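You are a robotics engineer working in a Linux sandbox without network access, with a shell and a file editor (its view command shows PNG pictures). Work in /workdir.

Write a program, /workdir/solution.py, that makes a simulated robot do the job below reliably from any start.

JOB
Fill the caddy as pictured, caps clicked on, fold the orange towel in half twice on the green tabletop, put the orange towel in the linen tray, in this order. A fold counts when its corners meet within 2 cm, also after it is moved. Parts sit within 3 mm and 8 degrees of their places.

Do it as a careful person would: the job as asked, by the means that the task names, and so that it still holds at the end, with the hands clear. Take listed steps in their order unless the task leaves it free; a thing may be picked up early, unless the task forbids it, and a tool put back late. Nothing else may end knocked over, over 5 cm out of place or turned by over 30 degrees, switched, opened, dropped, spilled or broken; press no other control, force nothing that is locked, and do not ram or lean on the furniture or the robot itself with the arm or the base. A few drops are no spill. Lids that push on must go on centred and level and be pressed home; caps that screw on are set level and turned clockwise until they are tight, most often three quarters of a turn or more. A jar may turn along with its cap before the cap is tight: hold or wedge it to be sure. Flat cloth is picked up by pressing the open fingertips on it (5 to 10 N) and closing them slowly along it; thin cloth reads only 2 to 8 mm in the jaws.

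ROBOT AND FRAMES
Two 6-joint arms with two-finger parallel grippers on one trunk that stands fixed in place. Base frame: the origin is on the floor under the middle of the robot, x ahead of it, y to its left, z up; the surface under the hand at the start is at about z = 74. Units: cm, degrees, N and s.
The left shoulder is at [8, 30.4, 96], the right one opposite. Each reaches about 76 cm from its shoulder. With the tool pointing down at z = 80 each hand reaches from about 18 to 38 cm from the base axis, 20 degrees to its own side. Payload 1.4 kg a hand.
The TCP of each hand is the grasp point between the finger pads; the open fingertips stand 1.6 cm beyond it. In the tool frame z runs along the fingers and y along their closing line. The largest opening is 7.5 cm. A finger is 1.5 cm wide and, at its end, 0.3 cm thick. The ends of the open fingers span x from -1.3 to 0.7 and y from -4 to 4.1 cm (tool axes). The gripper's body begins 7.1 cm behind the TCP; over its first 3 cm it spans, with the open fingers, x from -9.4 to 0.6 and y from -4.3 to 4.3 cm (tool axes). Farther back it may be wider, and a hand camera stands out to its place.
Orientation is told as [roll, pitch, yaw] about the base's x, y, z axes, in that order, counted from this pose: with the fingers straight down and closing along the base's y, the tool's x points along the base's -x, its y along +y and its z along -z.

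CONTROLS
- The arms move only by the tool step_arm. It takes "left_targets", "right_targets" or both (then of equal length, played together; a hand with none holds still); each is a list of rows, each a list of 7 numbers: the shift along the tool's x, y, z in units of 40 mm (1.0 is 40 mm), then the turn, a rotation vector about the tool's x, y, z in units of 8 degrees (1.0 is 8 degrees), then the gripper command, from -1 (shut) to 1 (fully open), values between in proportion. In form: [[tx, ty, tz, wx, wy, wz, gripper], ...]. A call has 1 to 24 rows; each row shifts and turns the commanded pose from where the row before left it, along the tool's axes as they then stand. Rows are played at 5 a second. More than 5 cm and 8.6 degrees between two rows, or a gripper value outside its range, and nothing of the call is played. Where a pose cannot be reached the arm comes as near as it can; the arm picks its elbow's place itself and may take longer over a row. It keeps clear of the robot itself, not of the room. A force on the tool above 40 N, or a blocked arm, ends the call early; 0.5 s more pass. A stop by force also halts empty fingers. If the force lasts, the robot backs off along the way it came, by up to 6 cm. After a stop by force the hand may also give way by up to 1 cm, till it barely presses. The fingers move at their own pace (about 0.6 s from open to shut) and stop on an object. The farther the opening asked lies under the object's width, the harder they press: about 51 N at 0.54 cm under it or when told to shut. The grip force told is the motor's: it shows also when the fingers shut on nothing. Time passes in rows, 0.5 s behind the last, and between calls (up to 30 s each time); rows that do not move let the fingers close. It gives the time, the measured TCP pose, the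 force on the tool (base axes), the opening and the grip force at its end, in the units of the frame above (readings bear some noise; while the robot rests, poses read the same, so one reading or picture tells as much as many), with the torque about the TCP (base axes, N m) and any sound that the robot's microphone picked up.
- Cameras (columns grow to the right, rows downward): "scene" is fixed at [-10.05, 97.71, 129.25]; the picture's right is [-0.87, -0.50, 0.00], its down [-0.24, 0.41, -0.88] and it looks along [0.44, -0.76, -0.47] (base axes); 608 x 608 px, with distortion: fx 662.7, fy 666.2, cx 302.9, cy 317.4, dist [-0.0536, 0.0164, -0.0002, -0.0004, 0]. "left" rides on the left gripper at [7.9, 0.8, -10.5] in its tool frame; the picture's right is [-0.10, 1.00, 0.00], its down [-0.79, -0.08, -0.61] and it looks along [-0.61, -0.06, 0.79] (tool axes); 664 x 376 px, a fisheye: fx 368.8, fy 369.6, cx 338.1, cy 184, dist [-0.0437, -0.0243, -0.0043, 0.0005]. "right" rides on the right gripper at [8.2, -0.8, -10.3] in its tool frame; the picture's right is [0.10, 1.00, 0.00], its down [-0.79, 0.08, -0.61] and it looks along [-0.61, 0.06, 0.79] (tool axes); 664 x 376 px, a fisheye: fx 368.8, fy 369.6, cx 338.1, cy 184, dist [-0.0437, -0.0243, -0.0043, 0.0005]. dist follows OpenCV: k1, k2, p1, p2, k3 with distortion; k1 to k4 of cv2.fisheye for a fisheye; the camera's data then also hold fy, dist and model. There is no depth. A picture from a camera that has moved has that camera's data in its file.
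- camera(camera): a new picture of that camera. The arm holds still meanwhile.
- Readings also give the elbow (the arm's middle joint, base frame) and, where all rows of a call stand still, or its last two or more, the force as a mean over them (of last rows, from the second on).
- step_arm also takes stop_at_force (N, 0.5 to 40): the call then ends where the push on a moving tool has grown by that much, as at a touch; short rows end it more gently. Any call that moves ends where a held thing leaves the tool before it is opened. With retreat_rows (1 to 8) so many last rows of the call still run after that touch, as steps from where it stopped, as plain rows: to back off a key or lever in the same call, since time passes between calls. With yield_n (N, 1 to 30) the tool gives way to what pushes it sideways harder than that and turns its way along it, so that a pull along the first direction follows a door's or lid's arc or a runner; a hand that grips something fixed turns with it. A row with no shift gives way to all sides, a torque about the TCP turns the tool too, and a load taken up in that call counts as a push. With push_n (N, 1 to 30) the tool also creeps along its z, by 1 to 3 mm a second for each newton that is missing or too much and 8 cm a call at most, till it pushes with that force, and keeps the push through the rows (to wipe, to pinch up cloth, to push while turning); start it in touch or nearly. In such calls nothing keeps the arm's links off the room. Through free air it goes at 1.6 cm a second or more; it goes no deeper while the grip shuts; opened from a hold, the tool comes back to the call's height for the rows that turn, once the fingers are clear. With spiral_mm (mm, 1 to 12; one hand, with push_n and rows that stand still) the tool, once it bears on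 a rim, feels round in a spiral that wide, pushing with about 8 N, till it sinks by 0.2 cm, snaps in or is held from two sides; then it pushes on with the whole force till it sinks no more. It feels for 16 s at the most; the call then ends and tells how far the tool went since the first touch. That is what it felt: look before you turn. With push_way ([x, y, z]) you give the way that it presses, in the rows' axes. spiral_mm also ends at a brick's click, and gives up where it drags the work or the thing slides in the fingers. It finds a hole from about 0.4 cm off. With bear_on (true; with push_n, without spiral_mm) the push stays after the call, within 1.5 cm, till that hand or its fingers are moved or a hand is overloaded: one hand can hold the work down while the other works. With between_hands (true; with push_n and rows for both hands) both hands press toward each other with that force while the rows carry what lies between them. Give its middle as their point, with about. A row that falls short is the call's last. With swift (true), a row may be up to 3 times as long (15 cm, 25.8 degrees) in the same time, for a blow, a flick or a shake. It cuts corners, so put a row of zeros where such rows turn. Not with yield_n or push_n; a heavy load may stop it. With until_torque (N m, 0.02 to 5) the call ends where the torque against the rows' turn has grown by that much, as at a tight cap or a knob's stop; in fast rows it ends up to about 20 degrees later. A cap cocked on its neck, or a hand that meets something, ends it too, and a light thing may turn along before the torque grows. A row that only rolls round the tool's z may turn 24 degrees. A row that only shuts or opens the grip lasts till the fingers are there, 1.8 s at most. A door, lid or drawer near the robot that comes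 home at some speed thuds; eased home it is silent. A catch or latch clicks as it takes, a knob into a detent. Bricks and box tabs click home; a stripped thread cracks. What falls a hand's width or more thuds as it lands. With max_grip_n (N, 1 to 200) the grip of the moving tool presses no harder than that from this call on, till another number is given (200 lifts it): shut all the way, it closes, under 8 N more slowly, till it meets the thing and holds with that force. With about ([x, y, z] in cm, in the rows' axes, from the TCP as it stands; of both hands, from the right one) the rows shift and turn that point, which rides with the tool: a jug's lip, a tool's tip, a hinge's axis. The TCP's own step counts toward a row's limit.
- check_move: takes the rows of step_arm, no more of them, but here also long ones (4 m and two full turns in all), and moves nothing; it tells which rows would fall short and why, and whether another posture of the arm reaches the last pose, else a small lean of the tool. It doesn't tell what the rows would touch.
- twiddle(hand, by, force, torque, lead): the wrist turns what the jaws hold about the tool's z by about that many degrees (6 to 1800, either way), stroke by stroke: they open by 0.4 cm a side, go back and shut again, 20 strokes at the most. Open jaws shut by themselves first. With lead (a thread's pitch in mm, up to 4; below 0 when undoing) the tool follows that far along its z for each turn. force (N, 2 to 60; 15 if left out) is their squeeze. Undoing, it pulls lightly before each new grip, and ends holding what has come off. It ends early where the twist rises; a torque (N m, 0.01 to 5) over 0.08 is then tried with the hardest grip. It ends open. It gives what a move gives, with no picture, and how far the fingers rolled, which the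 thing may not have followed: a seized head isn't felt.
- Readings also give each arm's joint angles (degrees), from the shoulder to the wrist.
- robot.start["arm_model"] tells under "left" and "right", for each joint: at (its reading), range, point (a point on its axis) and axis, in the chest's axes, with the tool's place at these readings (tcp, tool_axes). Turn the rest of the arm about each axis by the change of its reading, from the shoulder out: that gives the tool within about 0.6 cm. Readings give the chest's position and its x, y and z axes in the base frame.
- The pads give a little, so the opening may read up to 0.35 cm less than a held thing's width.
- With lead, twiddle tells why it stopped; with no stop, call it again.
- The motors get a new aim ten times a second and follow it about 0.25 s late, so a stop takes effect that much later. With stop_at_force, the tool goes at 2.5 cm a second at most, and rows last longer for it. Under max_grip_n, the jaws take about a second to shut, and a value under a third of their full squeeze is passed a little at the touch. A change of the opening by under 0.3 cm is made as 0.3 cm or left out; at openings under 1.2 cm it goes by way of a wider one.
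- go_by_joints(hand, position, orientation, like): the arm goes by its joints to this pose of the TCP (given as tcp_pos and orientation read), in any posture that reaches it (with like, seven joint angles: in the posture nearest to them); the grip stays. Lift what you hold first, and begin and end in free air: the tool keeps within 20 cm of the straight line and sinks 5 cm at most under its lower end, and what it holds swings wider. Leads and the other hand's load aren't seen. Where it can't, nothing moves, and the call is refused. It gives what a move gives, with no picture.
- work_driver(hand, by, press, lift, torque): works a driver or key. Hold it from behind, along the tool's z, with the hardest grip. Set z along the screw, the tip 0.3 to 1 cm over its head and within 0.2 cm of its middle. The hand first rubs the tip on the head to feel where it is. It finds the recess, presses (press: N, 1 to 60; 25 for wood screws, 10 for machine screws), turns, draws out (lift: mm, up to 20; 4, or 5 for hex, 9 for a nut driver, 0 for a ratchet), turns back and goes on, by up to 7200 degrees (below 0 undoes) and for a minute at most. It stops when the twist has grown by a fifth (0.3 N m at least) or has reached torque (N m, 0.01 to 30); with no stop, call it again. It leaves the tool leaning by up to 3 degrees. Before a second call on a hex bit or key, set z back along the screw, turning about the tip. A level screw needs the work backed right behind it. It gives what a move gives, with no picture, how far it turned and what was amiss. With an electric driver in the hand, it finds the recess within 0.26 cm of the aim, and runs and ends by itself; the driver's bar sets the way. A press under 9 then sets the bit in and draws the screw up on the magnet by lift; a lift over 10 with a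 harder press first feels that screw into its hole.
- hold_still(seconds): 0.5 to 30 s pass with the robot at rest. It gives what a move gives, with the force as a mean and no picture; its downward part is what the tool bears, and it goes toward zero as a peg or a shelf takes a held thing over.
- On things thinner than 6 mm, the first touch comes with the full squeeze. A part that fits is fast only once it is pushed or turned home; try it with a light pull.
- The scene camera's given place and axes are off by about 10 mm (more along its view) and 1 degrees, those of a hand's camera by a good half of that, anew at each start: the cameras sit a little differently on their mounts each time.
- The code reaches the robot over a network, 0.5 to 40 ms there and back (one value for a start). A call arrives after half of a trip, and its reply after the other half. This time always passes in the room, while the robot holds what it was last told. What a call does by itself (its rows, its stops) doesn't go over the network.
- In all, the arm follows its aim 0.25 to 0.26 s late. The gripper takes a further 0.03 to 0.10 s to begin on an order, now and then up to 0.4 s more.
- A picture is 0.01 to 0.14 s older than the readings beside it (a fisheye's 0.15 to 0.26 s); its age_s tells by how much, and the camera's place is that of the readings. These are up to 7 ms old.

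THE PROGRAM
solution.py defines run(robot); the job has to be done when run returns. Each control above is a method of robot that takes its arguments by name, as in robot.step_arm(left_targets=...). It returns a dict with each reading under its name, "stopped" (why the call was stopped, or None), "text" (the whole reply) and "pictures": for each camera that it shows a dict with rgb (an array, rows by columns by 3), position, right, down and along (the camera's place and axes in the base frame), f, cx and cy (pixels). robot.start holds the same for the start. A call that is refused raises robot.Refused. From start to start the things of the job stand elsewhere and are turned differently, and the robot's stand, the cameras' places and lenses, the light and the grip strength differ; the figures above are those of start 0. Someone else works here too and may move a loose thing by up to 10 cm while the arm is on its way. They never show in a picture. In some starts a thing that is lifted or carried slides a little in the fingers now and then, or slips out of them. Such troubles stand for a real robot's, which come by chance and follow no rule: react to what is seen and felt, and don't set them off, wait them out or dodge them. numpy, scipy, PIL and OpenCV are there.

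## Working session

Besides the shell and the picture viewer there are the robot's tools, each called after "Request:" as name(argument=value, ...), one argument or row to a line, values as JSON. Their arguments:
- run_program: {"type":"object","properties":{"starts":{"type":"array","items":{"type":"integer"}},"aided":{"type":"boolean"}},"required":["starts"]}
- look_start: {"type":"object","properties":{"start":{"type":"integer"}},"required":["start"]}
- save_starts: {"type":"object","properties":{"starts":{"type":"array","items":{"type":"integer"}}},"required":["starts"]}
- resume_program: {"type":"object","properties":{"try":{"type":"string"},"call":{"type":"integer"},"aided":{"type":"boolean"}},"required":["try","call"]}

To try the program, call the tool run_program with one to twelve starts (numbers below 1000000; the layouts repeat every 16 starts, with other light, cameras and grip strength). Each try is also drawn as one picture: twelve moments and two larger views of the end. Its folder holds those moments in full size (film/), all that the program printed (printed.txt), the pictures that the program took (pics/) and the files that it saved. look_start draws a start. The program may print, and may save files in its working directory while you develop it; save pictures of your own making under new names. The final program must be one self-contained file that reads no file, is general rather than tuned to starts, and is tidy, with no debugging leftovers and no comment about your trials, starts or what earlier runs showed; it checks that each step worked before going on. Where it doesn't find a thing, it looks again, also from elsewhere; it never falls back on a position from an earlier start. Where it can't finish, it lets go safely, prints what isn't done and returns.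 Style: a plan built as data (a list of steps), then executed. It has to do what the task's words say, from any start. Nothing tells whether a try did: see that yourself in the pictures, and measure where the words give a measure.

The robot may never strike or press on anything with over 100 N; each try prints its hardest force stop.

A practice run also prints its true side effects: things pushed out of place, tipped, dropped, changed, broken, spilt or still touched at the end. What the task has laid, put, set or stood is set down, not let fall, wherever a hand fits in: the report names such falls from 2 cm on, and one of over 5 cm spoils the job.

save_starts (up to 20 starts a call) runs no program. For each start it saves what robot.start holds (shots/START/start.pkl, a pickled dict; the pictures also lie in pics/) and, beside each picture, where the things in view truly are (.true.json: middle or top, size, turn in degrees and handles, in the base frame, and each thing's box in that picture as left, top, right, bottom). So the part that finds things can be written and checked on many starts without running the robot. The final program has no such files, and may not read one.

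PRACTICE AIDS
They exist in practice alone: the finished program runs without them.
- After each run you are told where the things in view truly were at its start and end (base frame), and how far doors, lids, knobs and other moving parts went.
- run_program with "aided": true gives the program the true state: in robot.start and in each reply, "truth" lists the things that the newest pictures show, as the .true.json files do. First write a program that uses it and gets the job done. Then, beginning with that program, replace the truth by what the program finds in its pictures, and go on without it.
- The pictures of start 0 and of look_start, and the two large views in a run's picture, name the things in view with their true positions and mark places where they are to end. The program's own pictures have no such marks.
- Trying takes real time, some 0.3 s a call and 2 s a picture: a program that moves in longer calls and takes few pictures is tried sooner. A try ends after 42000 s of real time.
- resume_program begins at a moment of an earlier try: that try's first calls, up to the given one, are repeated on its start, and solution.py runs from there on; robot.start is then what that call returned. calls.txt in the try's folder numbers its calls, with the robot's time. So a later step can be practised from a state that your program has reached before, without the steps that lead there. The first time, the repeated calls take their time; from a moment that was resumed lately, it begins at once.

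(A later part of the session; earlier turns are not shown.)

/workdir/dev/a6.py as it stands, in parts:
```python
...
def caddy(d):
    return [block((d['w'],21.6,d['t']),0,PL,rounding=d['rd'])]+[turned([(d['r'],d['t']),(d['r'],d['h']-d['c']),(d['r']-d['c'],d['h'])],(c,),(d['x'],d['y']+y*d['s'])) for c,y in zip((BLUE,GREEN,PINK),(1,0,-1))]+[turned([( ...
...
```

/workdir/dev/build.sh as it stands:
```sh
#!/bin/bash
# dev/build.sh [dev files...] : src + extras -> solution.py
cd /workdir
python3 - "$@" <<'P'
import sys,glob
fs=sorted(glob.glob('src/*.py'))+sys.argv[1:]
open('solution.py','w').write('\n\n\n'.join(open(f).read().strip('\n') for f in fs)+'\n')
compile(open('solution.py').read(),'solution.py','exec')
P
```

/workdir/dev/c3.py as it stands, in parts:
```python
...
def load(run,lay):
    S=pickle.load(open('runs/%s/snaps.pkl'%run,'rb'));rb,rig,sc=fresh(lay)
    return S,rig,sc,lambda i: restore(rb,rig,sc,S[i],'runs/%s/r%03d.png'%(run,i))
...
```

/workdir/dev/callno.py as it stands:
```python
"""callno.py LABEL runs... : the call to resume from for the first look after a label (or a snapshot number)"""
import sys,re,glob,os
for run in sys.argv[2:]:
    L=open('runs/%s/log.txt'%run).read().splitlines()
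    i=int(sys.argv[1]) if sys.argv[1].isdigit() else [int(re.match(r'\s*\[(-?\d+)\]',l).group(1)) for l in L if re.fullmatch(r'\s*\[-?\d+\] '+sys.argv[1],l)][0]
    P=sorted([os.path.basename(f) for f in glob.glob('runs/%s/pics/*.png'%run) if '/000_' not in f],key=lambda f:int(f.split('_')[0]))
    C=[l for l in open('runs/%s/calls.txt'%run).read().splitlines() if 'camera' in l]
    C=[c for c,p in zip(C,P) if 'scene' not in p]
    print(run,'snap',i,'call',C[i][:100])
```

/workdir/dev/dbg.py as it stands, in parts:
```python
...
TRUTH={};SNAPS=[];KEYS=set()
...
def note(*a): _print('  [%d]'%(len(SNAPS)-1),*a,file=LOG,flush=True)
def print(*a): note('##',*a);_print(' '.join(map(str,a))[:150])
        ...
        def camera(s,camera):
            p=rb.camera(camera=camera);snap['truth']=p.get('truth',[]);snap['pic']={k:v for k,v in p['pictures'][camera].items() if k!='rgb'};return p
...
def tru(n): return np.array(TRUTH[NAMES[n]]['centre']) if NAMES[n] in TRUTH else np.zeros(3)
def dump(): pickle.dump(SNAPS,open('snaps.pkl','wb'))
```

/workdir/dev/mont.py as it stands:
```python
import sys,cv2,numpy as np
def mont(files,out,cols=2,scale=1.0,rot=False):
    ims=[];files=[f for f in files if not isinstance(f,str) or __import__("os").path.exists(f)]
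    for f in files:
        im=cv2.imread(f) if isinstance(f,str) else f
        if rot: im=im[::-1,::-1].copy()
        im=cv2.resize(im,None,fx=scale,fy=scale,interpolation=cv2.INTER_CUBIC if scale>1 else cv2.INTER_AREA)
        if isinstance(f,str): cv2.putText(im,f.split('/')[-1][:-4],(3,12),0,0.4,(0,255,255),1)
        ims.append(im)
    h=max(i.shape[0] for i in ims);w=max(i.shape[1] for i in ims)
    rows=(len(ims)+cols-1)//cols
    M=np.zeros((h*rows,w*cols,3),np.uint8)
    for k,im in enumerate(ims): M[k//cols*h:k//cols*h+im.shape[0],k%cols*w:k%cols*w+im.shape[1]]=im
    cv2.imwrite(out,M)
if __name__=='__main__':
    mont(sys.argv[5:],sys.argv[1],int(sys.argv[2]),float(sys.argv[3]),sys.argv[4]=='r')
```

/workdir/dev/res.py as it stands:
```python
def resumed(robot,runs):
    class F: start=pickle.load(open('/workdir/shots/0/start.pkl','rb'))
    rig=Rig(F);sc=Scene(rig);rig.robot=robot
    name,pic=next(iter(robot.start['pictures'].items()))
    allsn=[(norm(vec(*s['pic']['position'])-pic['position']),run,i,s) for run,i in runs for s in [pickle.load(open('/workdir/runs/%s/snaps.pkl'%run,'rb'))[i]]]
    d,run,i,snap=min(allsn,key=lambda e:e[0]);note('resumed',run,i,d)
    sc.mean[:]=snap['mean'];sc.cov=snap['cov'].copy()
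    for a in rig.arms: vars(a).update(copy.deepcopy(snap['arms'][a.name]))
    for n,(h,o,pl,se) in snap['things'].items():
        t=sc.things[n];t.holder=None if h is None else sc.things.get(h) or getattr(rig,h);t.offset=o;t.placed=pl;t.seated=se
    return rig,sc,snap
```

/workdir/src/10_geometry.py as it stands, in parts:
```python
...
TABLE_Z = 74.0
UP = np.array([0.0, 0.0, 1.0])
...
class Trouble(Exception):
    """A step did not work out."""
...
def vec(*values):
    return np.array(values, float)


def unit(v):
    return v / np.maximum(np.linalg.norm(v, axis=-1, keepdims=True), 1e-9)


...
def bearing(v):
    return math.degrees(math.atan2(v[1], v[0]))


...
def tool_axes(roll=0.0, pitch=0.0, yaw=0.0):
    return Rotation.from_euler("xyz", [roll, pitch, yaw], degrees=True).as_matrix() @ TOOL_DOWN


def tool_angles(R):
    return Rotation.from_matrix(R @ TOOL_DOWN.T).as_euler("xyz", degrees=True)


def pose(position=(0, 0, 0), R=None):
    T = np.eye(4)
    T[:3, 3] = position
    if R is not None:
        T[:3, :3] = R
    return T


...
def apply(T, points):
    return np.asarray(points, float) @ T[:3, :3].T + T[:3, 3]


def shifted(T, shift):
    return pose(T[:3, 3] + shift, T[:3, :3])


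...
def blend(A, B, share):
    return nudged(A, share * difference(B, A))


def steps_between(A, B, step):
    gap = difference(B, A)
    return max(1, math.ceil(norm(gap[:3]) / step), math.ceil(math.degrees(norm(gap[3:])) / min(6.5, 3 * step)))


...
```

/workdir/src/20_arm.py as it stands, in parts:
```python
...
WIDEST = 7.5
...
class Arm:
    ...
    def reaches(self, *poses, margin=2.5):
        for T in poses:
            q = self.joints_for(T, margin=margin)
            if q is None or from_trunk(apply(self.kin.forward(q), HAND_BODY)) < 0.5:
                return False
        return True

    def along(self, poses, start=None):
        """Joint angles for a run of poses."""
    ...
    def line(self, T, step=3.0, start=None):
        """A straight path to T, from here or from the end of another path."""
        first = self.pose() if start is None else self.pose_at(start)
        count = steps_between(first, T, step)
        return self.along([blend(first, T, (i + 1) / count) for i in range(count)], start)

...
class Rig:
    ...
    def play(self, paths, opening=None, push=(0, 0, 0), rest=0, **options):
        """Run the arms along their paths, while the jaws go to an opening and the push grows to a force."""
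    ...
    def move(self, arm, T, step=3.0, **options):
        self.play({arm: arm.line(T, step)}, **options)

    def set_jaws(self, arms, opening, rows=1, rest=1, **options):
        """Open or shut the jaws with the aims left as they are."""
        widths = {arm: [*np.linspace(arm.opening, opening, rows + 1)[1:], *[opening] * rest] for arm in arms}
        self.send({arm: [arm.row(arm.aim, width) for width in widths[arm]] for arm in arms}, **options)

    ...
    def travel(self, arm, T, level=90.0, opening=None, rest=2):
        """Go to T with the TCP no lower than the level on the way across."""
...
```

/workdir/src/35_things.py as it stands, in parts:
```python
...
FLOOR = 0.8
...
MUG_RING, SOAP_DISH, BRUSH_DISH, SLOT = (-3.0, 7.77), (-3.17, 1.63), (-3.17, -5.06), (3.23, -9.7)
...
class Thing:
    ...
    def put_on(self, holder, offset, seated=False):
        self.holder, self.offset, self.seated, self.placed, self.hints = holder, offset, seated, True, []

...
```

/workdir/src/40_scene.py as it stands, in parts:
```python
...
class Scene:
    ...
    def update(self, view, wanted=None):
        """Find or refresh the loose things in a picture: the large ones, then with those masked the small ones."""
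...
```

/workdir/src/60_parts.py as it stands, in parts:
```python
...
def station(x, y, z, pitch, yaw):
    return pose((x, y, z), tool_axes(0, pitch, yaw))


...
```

View /workdir/v/m.png

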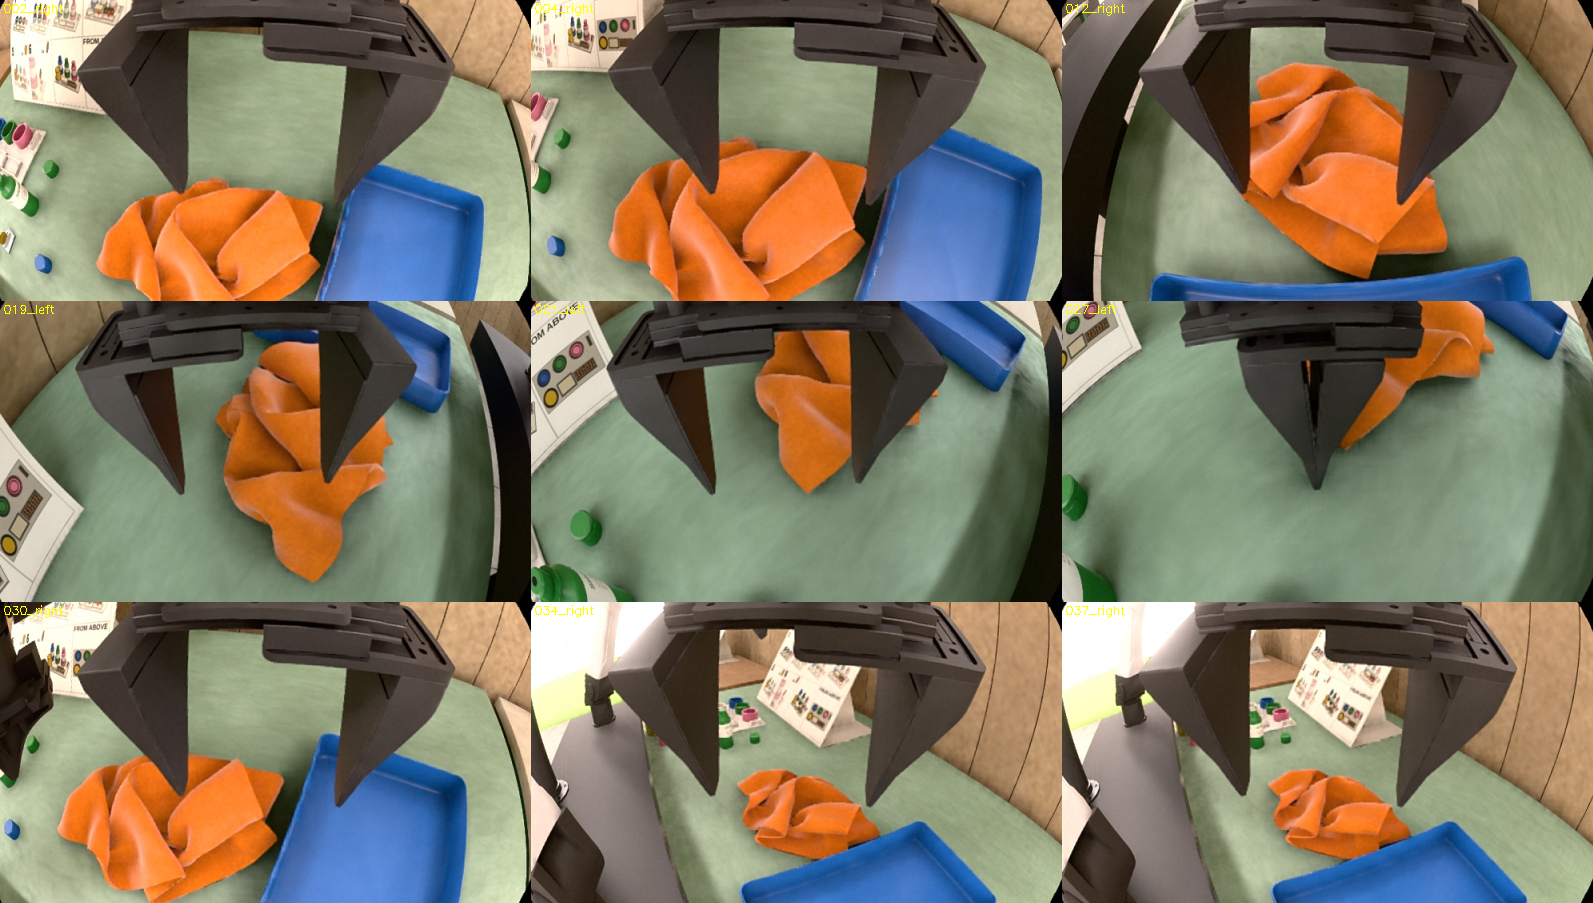

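View /workdir/v/m2.png

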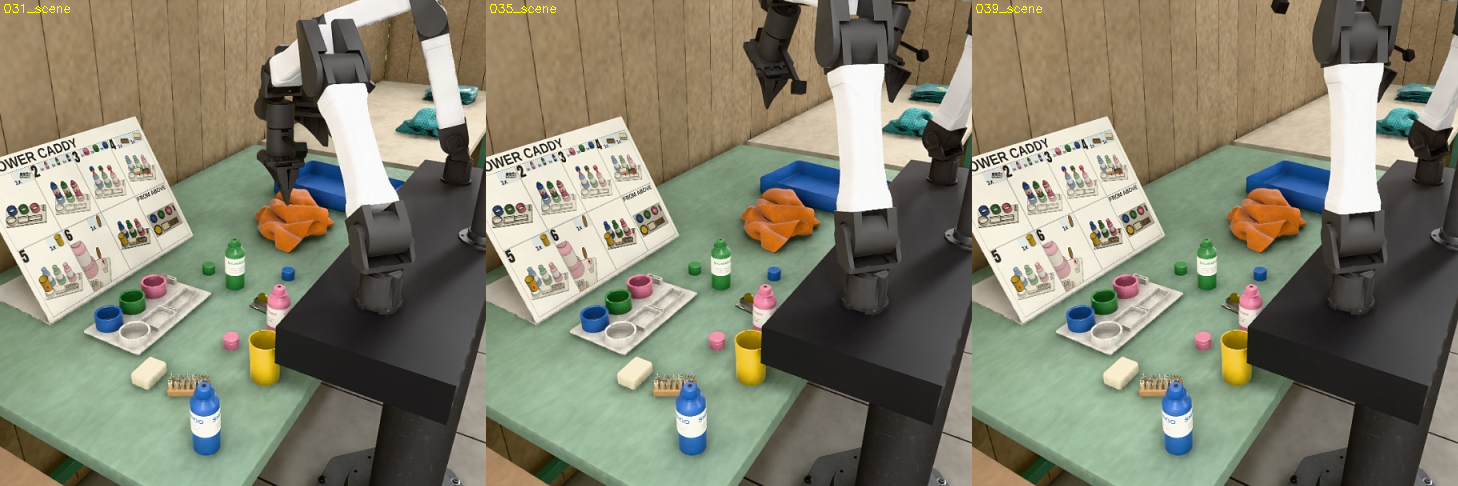

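```bash
cd /workdir && tail -32 runs/006_start0/solution.py | cut -c1-200; grep -E "towel|t=" runs/006_start0/printed.txt | cut -c1-190 | tail -32; ls runs/006_start0/pics/*.png | xargs -n1 basename | tr '\n' ' '
```

```text
            e=difference(now,s.cmd[h])
            if not quiet: print(f"t={s.last['t']} {h[0]}",now[:3,3],'err',e[:3],'F',s.last[h+'_force'],'w',s.last[h+'_width'],f'rt{time.time()-t:.1f}',(s.last['stopped'] or '')[:70],s.last.get('sound'
        return s.last
    def pic(s,c):
        r=s.r.camera(camera=c);r['read']={a:v for a,v in s.last.items() if a not in('pictures','truth')};r['cam']=c;s.log.append(r);return r
    def truth(s,name):
        for r in [s.last]+s.log[::-1]+[s.r.start]:
            for t in r.get('truth',[]):
                if t['name']==name: return t
    def towel(s):
        t=s.pic('scene');t=[x for x in t['truth'] if x['name']=='orange towel']
        if t: print('   towel',t[0]['own_corners'],t[0]['top_z'],t[0]['lies_open']);return np.array(t[0]['own_corners'])
    def save(s): pickle.dump((s.am,s.log),open('log.pkl','wb'))
def run(robot):
    b=Rig0(robot)
    try: experiment(b,robot)
    except Trouble as e: print('TROUBLE',e)
    finally: b.save()
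def experiment(b,robot):
    b.go(right=[28,-32,100,0,-15,30],left=[33,5,92,0,0,-50],joints=True)
    b.go(left=[34.3,1.0,79,0,0,-55],g=0.1,hold=3);b.pic('left')
    b.go(left=[34.3,1.0,74],step=0.5,stop_at_force=6)
    z=b.cmd['left']
    r=robot.step_arm(left_targets=[[0,0,0,0,0,0,g] for g in np.linspace(0,-1,8)]+[[0,0,0,0,0,0,-1]]*2,push_n=7);b.last=r;print(r['left_tcp_pos'],r['left_width'])
    b.grip['left']=-1
    b.pic('left');b.towel()
    b.go(left=[34.3,1,88]);b.sync('left');b.pic('left');b.pic('right');b.towel()
    b.go(right=[24,-36,103,0,-35,50],left=[38,-3,105,0,-30,-45]);b.pic('right');b.towel()
    b.go(left=[40,-5,120,0,-60,-45]);b.pic('right');b.towel()
    b.go(left=[42,-7,135,0,-85,-45]);b.pic('right');b.pic('left');b.towel()
    for i in range(4):
        b.go(left=[42,-7,135],hold=3);b.towel()
t=3.0 l [32.7   5.12 92.24] err [-0.3   0.12  0.24] F [-0.2, 1.1, -0.4] w 7.51 rt1.8  
t=3.0 r [ 28.1  -32.03 100.02] err [ 0.1  -0.03  0.02] F [3.9, 1.1, 4.1] w 7.51 rt1.8  
t=5.1 l [34.47  1.05 79.46] err [0.17 0.05 0.46] F [-3.0, 4.3, 0.3] w 4.11 rt1.3  
t=7.6 l [34.6   0.77 75.99] err [ 0.3  -0.23  0.  ] F [0.2, -1.0, 0.3] w 4.11 rt5.5 stopped in row 10 (left hand): the force on the tool changed by as muc 
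   towel [[39.9, -6.4, 74.2], [48.2, -20.5, 74.3], [40.5, -25.2, 75.0], [33.8, 3.7, 74.2]] 79.9 0.26
t=17.5 l [34.31  1.02 84.33] err [ 0.01  0.02 -3.67] F [-0.4, 1.6, -1.8] w 0.44 rt7.4  
   towel [[40.1, -5.9, 74.3], [48.2, -20.5, 74.3], [40.6, -25.2, 75.1], [33.4, 4.1, 85.4]] 88.3 0.25
t=20.1 l [ 37.69  -2.83 103.93] err [-0.31  0.17 -1.07] F [1.8, -0.5, -1.4] w 0.44 rt6.5  
t=20.1 r [ 23.78 -35.88 102.7 ] err [-0.22  0.12 -0.3 ] F [0.3, 3.2, -3.8] w 7.51 rt6.5  
   towel [[36.6, -6.3, 82.4], [48.2, -20.5, 74.3], [40.0, -24.6, 75.1], [37.3, -0.9, 100.7]] 104.4 0.25
t=21.8 l [ 40.03  -4.98 118.17] err [ 0.03  0.02 -1.83] F [-2.8, 3.5, -6.0] w 0.44 rt6.1  
   towel [[40.1, -6.4, 97.4], [44.5, -21.1, 74.3], [32.1, -1.3, 75.9], [40.7, -4.3, 114.1]] 119.2 0.19
000_left.png 000_right.png 000_scene.png 004_left.png 008_left.png 009_scene.png 012_left.png 013_right.png 014_scene.png 016_right.png 017_scene.png 019_right.png 020_scene.png 
```

View /workdir/runs/006_start0/film.png

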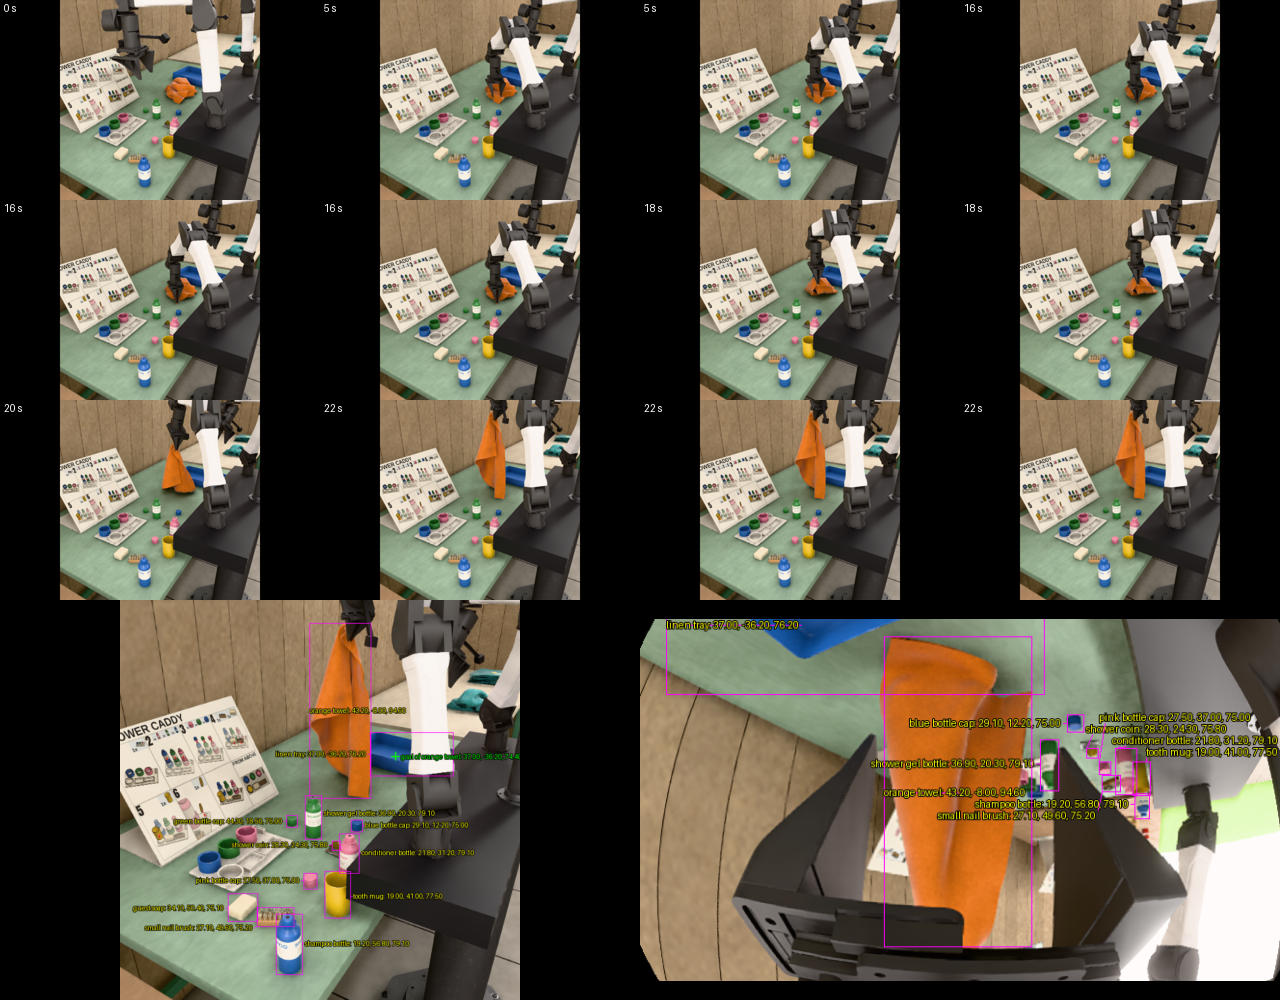

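```bash
cd /workdir && cat truth_all.py | head -20; cat > dev/lay.py <<'EOF'
import json,numpy as np,cv2
def layout(k):
    T={}
    for c in ('scene','right','left'):
        for t in json.load(open(f'/workdir/shots/{k}/pics/000_{c}.true.json'))['things']: T[t['name']]=t
    return T
def boxpts(c,size,yaw):
    a=np.radians(yaw);R=np.array([[np.cos(a),-np.sin(a)],[np.sin(a),np.cos(a)]])
    return np.array(c[:2])+np.array([(-1,-1),(1,-1),(1,1),(-1,1)])*np.array(size[:2])/2@R.T
if __name__=='__main__':
  ims=[]
  for k in range(16):
    T=layout(k);S=3.2;im=np.full((int(85*S),int(125*S),3),255,np.uint8)
    px=lambda p: np.rint(np.c_[(50-np.atleast_2d(p)[:,1])*S,(90-np.atleast_2d(p)[:,0])*S]).astype(np.int32)
    tb=T.get('green tabletop');cad=T.get('shower caddy')
    cc=cad['centre'][:2] if cad else (np.array(tb['top'][:2])+(-2,37.5))
    cv2.fillPoly(im,[px(boxpts(np.array(cc)+(2,-37.5),(132,68),90))],(200,230,200))
    cv2.fillPoly(im,[px(boxpts(cc,(21.6,12.4),90))],(150,150,150))
    lf=T.get('leaflet')
    cv2.fillPoly(im,[px(boxpts(np.array(cc)+(20,-2) if not lf else lf['centre'],(44,20),lf['yaw'] if lf else 90))],(220,220,255) if lf else (235,235,235))
    cv2.fillPoly(im,[px(boxpts((0,0),(31,90),0))],(60,60,60))
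    for n,col in (('linen tray',(255,120,0)),('token holder',(0,0,0))):
        if n in T: cv2.fillPoly(im,[px(boxpts(T[n]['centre'],T[n]['size'],T[n]['yaw']))],col)
    t=T['orange towel'];cv2.polylines(im,[px(np.array(t['own_corners']))],True,(0,120,255),2)
    for y in (30.4,-30.4): cv2.circle(im,tuple(px([8,y])[0]),int(54*S),(0,0,255),1)
    cv2.rectangle(im,tuple(px([87,-25])[0]),tuple(px([88,-70])[0]),(0,0,0),-1)
    cv2.putText(im,str(k),(3,15),0,0.6,(0,0,0),2);ims.append(cv2.copyMakeBorder(im,1,1,1,1,0))
    if lf: print(k,lf,cc)
  cv2.imwrite('/workdir/v/m.png',np.vstack([np.hstack(ims[i:i+4]) for i in range(0,16,4)]))
EOF
python3 dev/lay.py | cut -c1-220 | head -5
```

```text
import json,pickle,glob
for i in range(16):
    th={}
    for f in glob.glob(f'shots/{i}/pics/*.true.json'):
        for t in json.load(open(f))['things']: th[t['name']]=t
    s=pickle.load(open(f'shots/{i}/start.pkl','rb'))
    print(i,'L',s['left_tcp_pos'],s['left_orientation'],'R',s['right_tcp_pos'],s['right_orientation'])
    o=[]
    for n,t in th.items():
        if n=='orange towel': print('   towel',t['centre'],t['own_corners'],t['top_z'],t['lies_open']); continue
        c=t.get('centre',t.get('top'))
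        if n=='kit basket': continue
        o.append(f"{n.replace('bottle','b').replace('shower ','')}:{c[0]:.0f},{c[1]:.0f}"+(f"/{t['yaw']:.0f}" if any(k in n for k in('soap','brush','coin','holder','caddy','tray','tabletop')) else '')+(f" t{t['tilt']}" if t.get('tilt') else '')+(f" z{c[2]}" if 'top' in t else ''))
    print('   ',' | '.join(sorted(o)))
2 {'name': 'leaflet', 'centre': [70.8, 21.8, 87.3], 'size': [42.0, 19.3, 26.5], 'yaw': -82.0, 'tilt': 0, 'foot_top_z': [74.0, 100.5], 'box': [214, 204, 600, 458]} [50.0, 26.5]
6 {'name': 'leaflet', 'centre': [70.0, 10.8, 87.3], 'size': [42.0, 19.3, 26.5], 'yaw': -97.0, 'tilt': 0, 'foot_top_z': [74.0, 100.5], 'box': [249, 248, 510, 437]} [50.0, 21.5]
12 {'name': 'leaflet', 'centre': [71.0, 19.4, 87.3], 'size': [42.0, 19.3, 26.5], 'yaw': -94.0, 'tilt': 0, 'foot_top_z': [74.0, 100.5], 'box': [277, 221, 608, 451]} [50.0, 21.5]
14 {'name': 'leaflet', 'centre': [67.3, 34.0, 87.3], 'size': [42.0, 19.3, 26.5], 'yaw': -85.0, 'tilt': 0, 'foot_top_z': [74.0, 100.5], 'box': [239, 182, 599, 449]} [45.0, 36.5]
```

View /workdir/v/m.png

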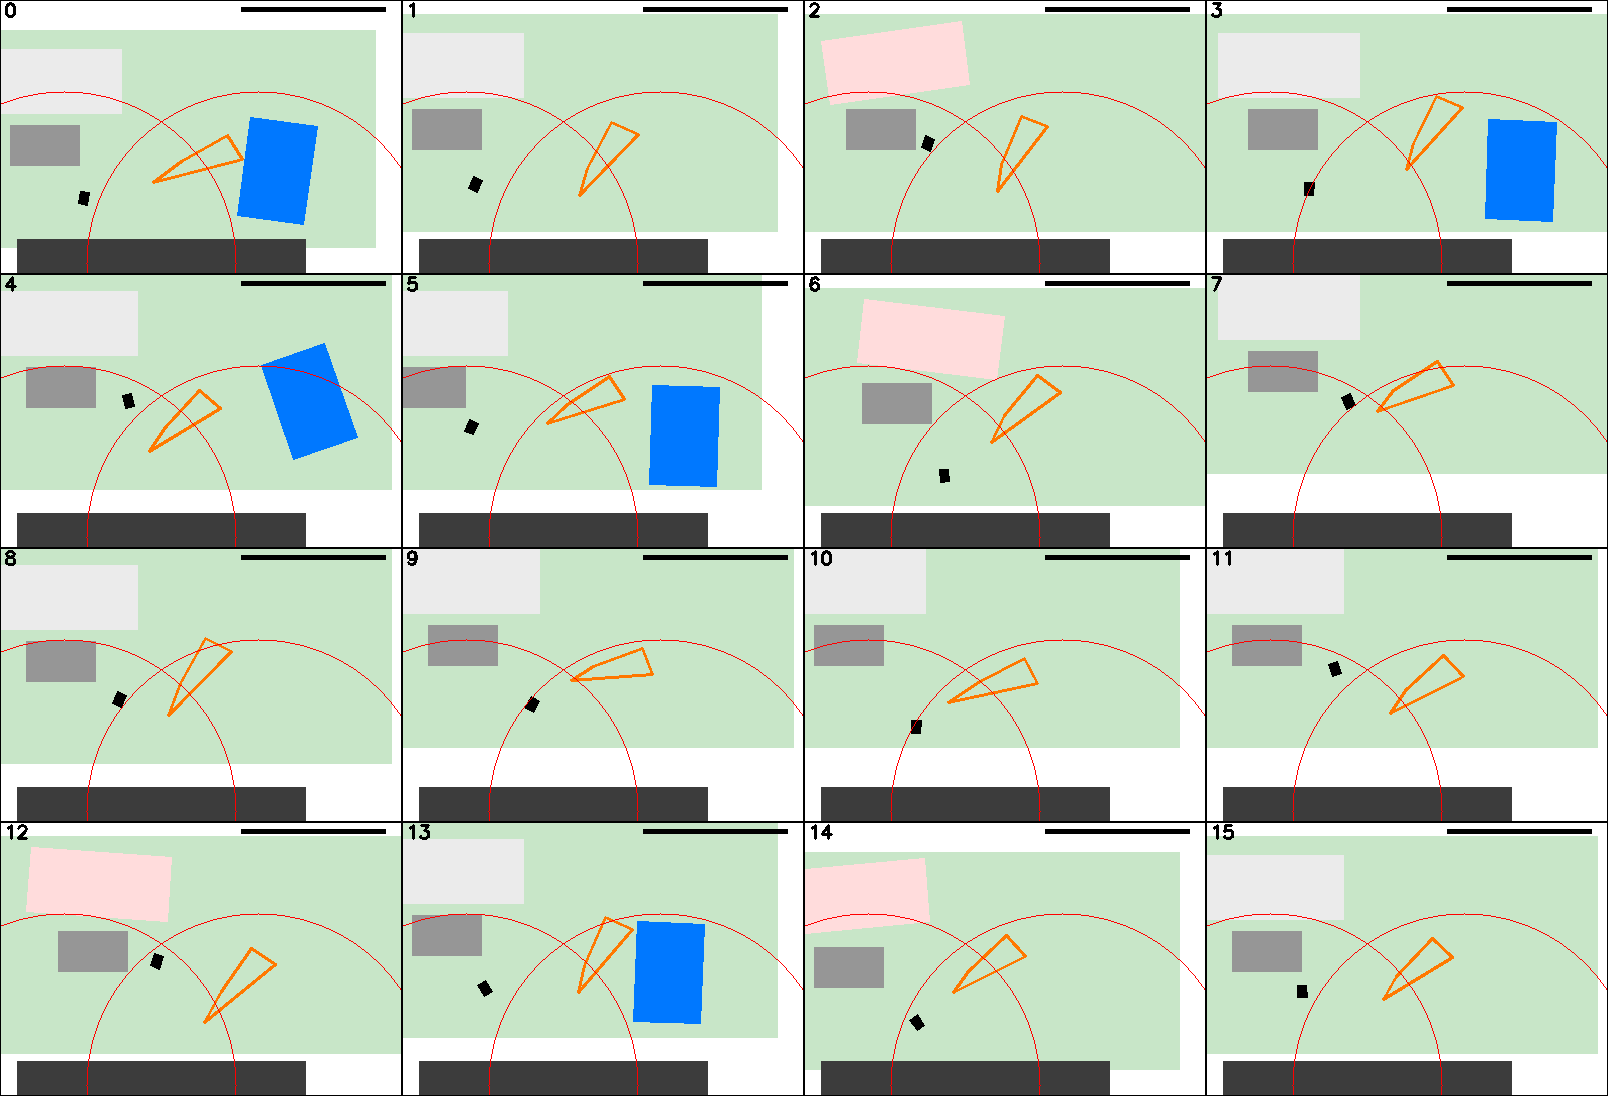

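```bash
cd /workdir
for r in 19 25 28 32; do n=$(ls runs/018_start$r/r*.png | wc -l); python3 dev/callno.py $((n-1)) 018_start$r; done
cat > dev/tw.py <<'EOF'
ENDS=[('018_start19',102),('018_start25',101),('018_start28',140),('018_start32',123)]
TIP=vec(-0.12,0,1.65)
class Lab:
    def __init__(s,robot,runs=None):
        s.robot=robot;s.rig,s.sc,snap=resumed(robot,runs or ENDS);s.L,s.R=s.rig.arms;s.k=0
        if not runs:
            coin=s.sc.things['coin'];coin.put_on(s.sc.caddy,pose((*SLOT,FLOOR+1.3)),True)
        for t in snap['truth']: TRUTH[t['name']]=t
        s.off=snap.get('off',(s.sc.caddy.pose()[:3,3]-tru('caddy'))*(1,1,0))
    def look(s,arm):
        v=s.sc.look(arm);SNAPS[-1]['off']=s.off;return v
    def corners(s): return np.array(TRUTH['orange towel']['own_corners'])+s.off
    def scene(s,label=''):
        r=s.robot.camera(camera='scene');cv2.imwrite('s%03d.png'%s.k,np.asarray(r['pictures']['scene']['rgb'])[...,::-1]);s.k+=1
        for t in r['truth']: TRUTH[t['name']]=t
        s.tell('s%03d '%(s.k-1)+label)
    def tell(s,label=''):
        t=TRUTH['orange towel'];note(label,s.corners().round(1).tolist(),t['top_z'],t['lies_open'],'L',apply(s.L.pose(),TIP),s.L.width,'R',apply(s.R.pose(),TIP),s.R.width)
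    def at(s,p,yaw,pitch=0,roll=0):
        R=tool_axes(roll,pitch,yaw);return pose(vec(*p)-R@TIP,R)
    def fit(s,arm,p,yaw,start=0):
        for pitch in range(start,-70,-4):
            T=s.at(p,yaw,pitch)
            if arm.reaches(T,shifted(T,3*UP)): return T
        raise Trouble('no reach %s %s'%(p,yaw))
    def pinch(s,arm,xy,yaw,opening=4.0,force=6,z=TABLE_Z):
        T=s.fit(arm,(*xy[:2],z),yaw);rig=s.rig
        rig.travel(arm,shifted(T,4*UP),88,opening);s.look(arm)
        rig.move(arm,shifted(T,0.0*UP),0.7);a=apply(arm.pose(),TIP)
        g=arm.goal
        rig.play({arm:[g]*2},push=-force*UP,rest=1);b=apply(arm.pose(),TIP);f=arm.force;s.look(arm)
        rig.set_jaws([arm],0.0,rows=8,rest=3,max_grip_n=200);c=apply(arm.pose(),TIP)
        note('pinch',xy,tool_angles(T[:3,:3]),a,b,f,c,arm.force,'w',arm.width)
        rig.play({arm:[g]+arm.line(shifted(T,3*UP),1.0,g)},rest=1);s.look(arm);s.tell('pinched')
    def both(s,A,B,step=2.5,**k):
        n=max(steps_between(a.pose(),T,step) for a,T in((s.L,A),(s.R,B)))
        s.rig.play({a:a.along([blend(a.pose(),T,(i+1)/n) for i in range(n)]) for a,T in((s.L,A),(s.R,B))},**k)
EOF
cat > dev/e14.py <<'EOF'
def run(robot):
    b=Lab(robot);rig,sc,L,R=b.rig,b.sc,b.L,b.R
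    try:
        note('off',b.off)
        rig.travel(L,station(30,44,99,-10,0),93,WIDEST)
        for st in ((32,-8,96,-5,50),(36,0,92,-10,30),(30,-20,96,0,70)):
            rig.travel(R,station(*st),93,WIDEST);note([t.name for t in sc.update(b.look(R))],R.errors)
        b.scene();C=b.corners();m=C.mean(axis=0)
        for st in ((m[0]-8,m[1],100,5,0),(m[0]-2,m[1]-8,92,10,30),(m[0]-8,-40,100,0,-10),(m[0],-45,95,0,0)):
            try: rig.travel(R,station(*st),93,WIDEST);b.look(R)
            except Trouble as e: note(e)
        rig.travel(R,station(26,-36,100,-20,40),93)
        d=unit((m-C[3])*(1,1,0));b.pinch(L,C[3]+2.2*d,bearing(d))
        y0=bearing(d);x=min(m[0],44)
        rig.move(L,b.fit(L,(x,m[1]+6,100),y0),2.5);b.look(R);b.scene()
        rig.move(L,b.fit(L,(x,m[1]+10,114),y0),2.5);b.look(R);b.scene()
        rig.move(L,b.fit(L,(x-8,m[1]+28,94),y0),2.5);b.look(R);b.scene()
        C=b.corners();rig.travel(R,b.fit(R,(C[2,0]-3,C[2,1]-6,90),30,10),90);b.look(R);b.tell()
    except Trouble as e: print('TROUBLE',e)
    finally: dump()
EOF
dev/build.sh dev/dbg.py dev/res.py dev/tw.py dev/e14.py
```

```text
018_start19 snap 106 call 321 462.7 s camera
018_start25 snap 105 call 310 455.3 s camera
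018_start28 snap 218 call 654 889.4 s camera
018_start32 snap 125 call 357 487.7 s camera
```

```bash
cd /workdir && sed -i "s/^ENDS=.*/ENDS=[('018_start19',106),('018_start25',105),('018_start32',125)]/" dev/tw.py && dev/build.sh dev/dbg.py dev/res.py dev/tw.py dev/e14.py
```

```text
(no output)
```

Request:
resume_program(
  try="018_start19",
  call=321,
  aided=true,
)

```text
start 19: the program ran to its end; ended at 512 s after 35 calls; force stops 0; side effects: kit towel is still touched; picture: runs/021_start19/film.png
truly, at the start (base frame, cm): shampoo bottle middle [37.7, 28.3, 79.1], turned 106.0 degrees; shower gel bottle middle [30.6, 25.3, 79.1], turned -142.0 degrees; conditioner bottle middle [23.1, 5.9, 79.1], turned -79.0 degrees; tooth mug middle [50.5, 47.9, 77.5], turned 121.0 degrees; guest soap middle [30.7, 37.0, 75.1], turned -88.0 degrees; small nail brush middle [21.4, 41.3, 75.2], turned -54.0 degrees; shower coin middle [31.2, 18.2, 75.8], turned -92.0 degrees; blue bottle cap middle [21.6, 31.5, 75.0], turned -120.0 degrees; green bottle cap middle [22.4, 26.7, 75.0], turned 0.0 degrees; pink bottle cap middle [32.9, 11.2, 75.0], turned -81.0 degrees; orange towel middle [49.4, -18.9, 76.1], its own corners [[45.7, -14.4, 74.2], [60.3, -21.5, 74.3], [56.8, -29.7, 74.9], [37.4, -12.3, 74.3]], 25% lying open; green tabletop top [52.0, -11.0, 74.0], turned 90.0 degrees; kit basket top [37.2, -47.9, 74.4], turned -92.0 degrees; token holder middle [31.4, 18.2, 74.7], turned -92.0 degrees; shower caddy middle [50.0, 26.5, 75.7], turned -90.0 degrees; linen tray middle [37.2, -47.9, 76.2], turned -92.0 degrees
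truly, at the end (base frame, cm): shampoo bottle middle [53.3, 33.8, 79.9], turned 109.0 degrees; shower gel bottle middle [53.3, 27.6, 79.9], turned -134.0 degrees; conditioner bottle middle [53.4, 21.3, 79.9], turned -46.0 degrees; tooth mug middle [47.0, 34.3, 78.3], turned 111.0 degrees; guest soap middle [46.8, 28.2, 75.9], turned -90.0 degrees; small nail brush middle [46.8, 21.6, 76.1], turned -90.0 degrees; shower coin middle [53.3, 16.9, 76.1], turned -90.0 degrees; blue bottle cap middle [53.3, 33.8, 84.9], turned 110.0 degrees; green bottle cap middle [53.3, 27.6, 84.9], turned 106.0 degrees; pink bottle cap middle [53.4, 21.3, 84.9], turned -70.0 degrees; orange towel middle [41.1, -3.6, 78.5], its own corners [[27.5, 0.4, 74.3], [54.1, -14.3, 74.3], [45.0, -21.3, 74.3], [29.9, 11.7, 92.6]], 35% lying open; kit basket top [37.2, -47.9, 74.4], turned -92.0 degrees; token holder middle [31.3, 18.3, 74.7], turned -92.0 degrees; linen tray middle [37.2, -47.9, 76.2], turned -92.0 degrees; shower caddy middle [50.1, 26.6, 75.7], turned -90.0 degrees; leaflet middle [69.6, 19.9, 87.3], turned -85.0 degrees
```

```bash
cd /workdir; sed 's/  */ /g' runs/021_start19/log.txt | cut -c1-230; D=runs/021_start19; python3 dev/mont.py v/m.png 3 0.8 r $D/r00{3,4,5,7,8,9}.png $D/r01{0,1,2,3}.png; python3 dev/mont.py v/m2.png 4 0.65 n $D/s00*.png
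```

```text
 [-1] resumed 018_start19 106 0.017320508075691483
 [-1] off [ 0.69 -0.33 -0. ]
 [0] [] [ 0.51 -0.75 0.7 -0.39 -0.16 -0.12 -0. 0. -0. 0. 0. 0. 0.04 0.06 0.45 -0. 0. -0. 0. 0. 0. ]
 [1] [] [ 0.52 -0.77 0.7 -0.52 -0.21 -0.27 -0. 0. -0. 0. 0. 0. 0.04 0.06 0.45 -0. 0. -0. 0. 0. 0. ]
 [2] [] [ 0.52 -0.78 0.71 -0.58 -0.24 -0.32 -0. 0. 0. 0. 0. 0. 0.04 0.06 0.45 0. -0. 0. -0. 0. -0. ]
 [2] s000 [[46.4, -14.7, 74.2], [61.0, -21.8, 74.3], [57.5, -30.0, 74.9], [38.1, -12.6, 74.3]] 80.2 0.25 L [30.28 44.05 97.3 ] 7.5 R [ 29.89 -19.85 94.36] 7.5
 [3] the right hand cannot reach [ 48.7 -27.8 92.5]
 [7] pinch [ 40. -13.72 74.3 ] [ 0. -16. -29.56] [ 40.02 -14.15 75.22] [ 40.05 -14.05 74.93] [-4.7 5.1 12.7] [ 40.45 -13.72 74.89] [ 1.1 -3. 14.5] w 0.47
 [8] pinched [[46.4, -14.7, 74.2], [61.0, -21.8, 74.3], [57.5, -30.0, 74.9], [35.5, -10.6, 74.3]] 80.2 0.27 L [ 39.95 -13.71 77.12] 0.25 R [ 26.35 -35.48 98.61] 7.5
 [9] s001 [[46.1, -14.2, 74.3], [61.0, -21.8, 74.3], [57.2, -29.9, 75.0], [38.5, -12.3, 96.2]] 99.2 0.22 L [ 43.82 -13.84 99.65] 0.25 R [ 26.35 -35.48 98.61] 7.5
 [10] s002 [[38.7, -11.6, 86.2], [54.8, -14.6, 74.3], [48.9, -20.8, 74.4], [38.8, -7.9, 109.5]] 112.5 0.16 L [ 43.74 -9.82 113.4 ] 0.25 R [ 26.35 -35.48 98.61] 7.5
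 [11] s003 [[28.2, 0.1, 74.3], [54.8, -14.6, 74.3], [45.7, -21.6, 74.3], [30.6, 11.3, 92.6]] 94.5 0.35 L [36.15 8.21 93.97] 0.23 R [ 26.35 -35.48 98.61] 7.5
 [12] [[28.2, 0.1, 74.3], [54.8, -14.6, 74.3], [45.7, -21.6, 74.3], [30.6, 11.4, 92.6]] 94.5 0.35 L [36.03 8.32 93.88] 0.23 R [ 42.76 -27.56 89.81] 7.5
```

View /workdir/v/m.png

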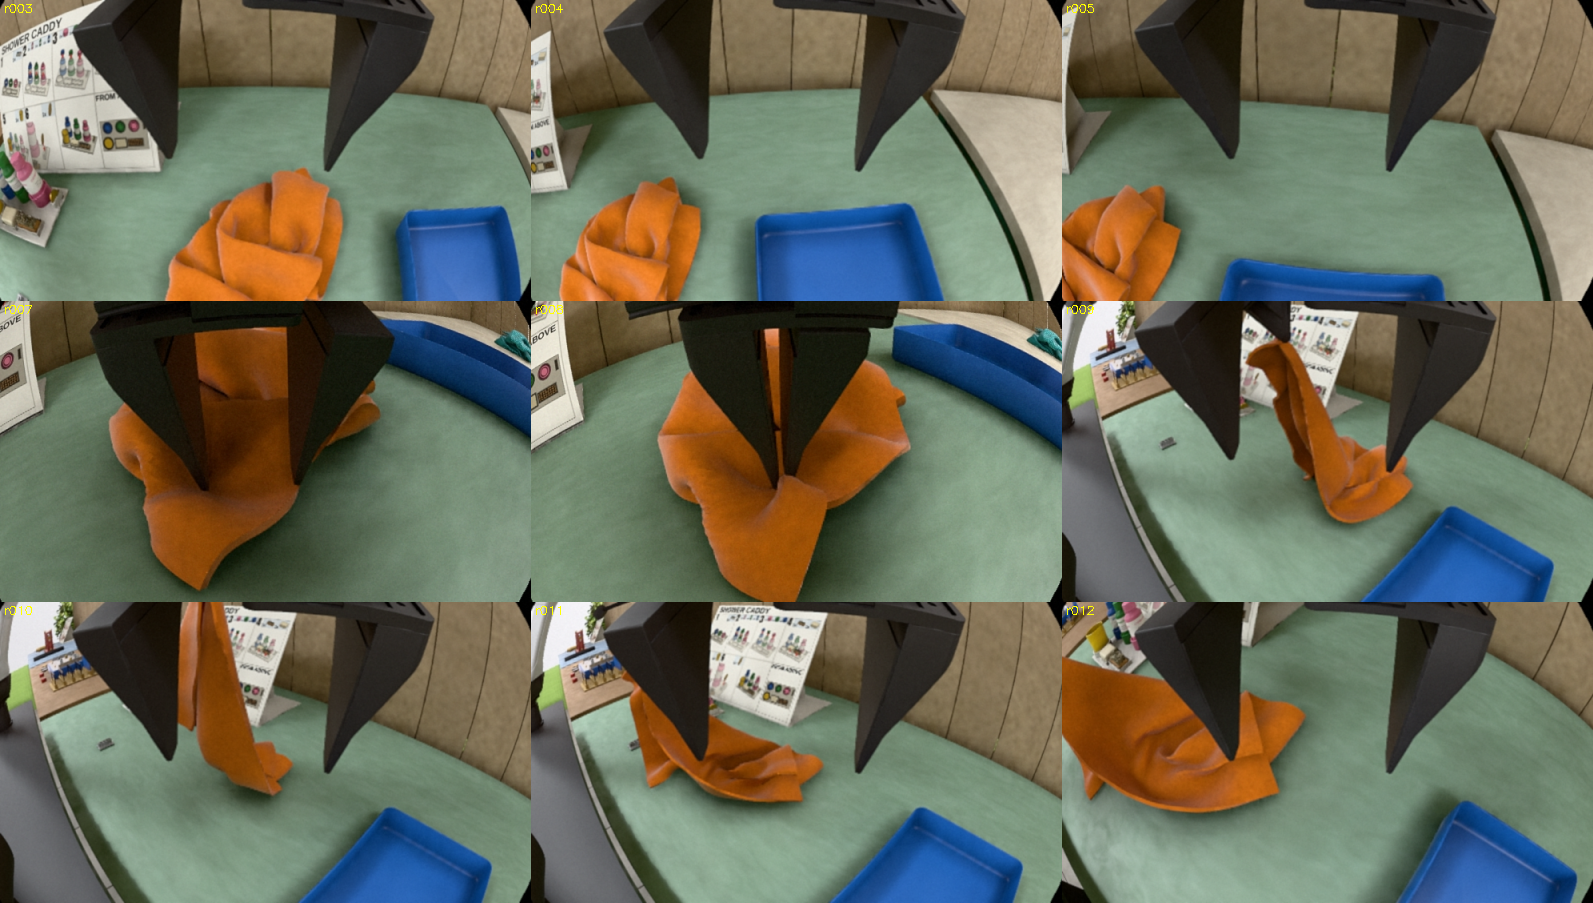

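View /workdir/v/m2.png

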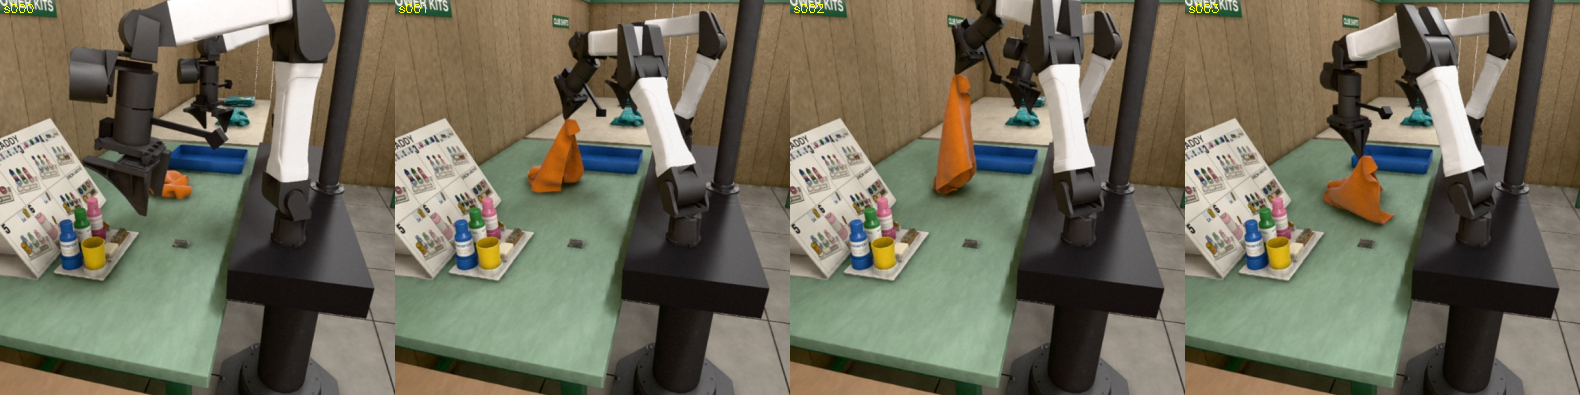

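```bash
cd /workdir && D=runs/021_start19; python3 dev/mont.py v/m.png 2 1.2 r $D/r006.png $D/r008.png $D/o000.jpg $D/o001.jpg; cat $D/calls.txt | tail -36 | tr '\n' ';'; ls -l --time-style=full-iso $D/r000.png $D/r012.png $D/s000.png| cut -c30-
```

```text
321 462.7 s camera;322 465.9 s step_arm;323 468.4 s step_arm;324 468.4 s camera;325 470.7 s step_arm;326 470.7 s camera;327 473.5 s step_arm;328 473.5 s camera;329 473.8 s camera;330 476.9 s step_arm;331 476.9 s camera;332 479.1 s step_arm;333 479.1 s camera;334 480.7 s step_arm;335 480.7 s camera;336 483.3 s step_arm;337 488.6 s step_arm;338 489.5 s step_arm;339 489.5 s camera;340 491.5 s step_arm;341 493.1 s step_arm;342 493.1 s camera;343 500.9 s step_arm;344 502.4 s step_arm;345 502.4 s camera;346 505.0 s step_arm;347 505.0 s camera;348 505.1 s camera;349 506.9 s step_arm;350 506.9 s camera;351 507.0 s camera;352 509.7 s step_arm;353 509.7 s camera;354 509.8 s camera;355 512.1 s step_arm;356 512.1 s camera;91 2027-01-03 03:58:52.036013982 +0000 runs/021_start19/r000.png
66 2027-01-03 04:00:27.680018016 +0000 runs/021_start19/r012.png
47 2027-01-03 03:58:58.384014249 +0000 runs/021_start19/s000.png
```

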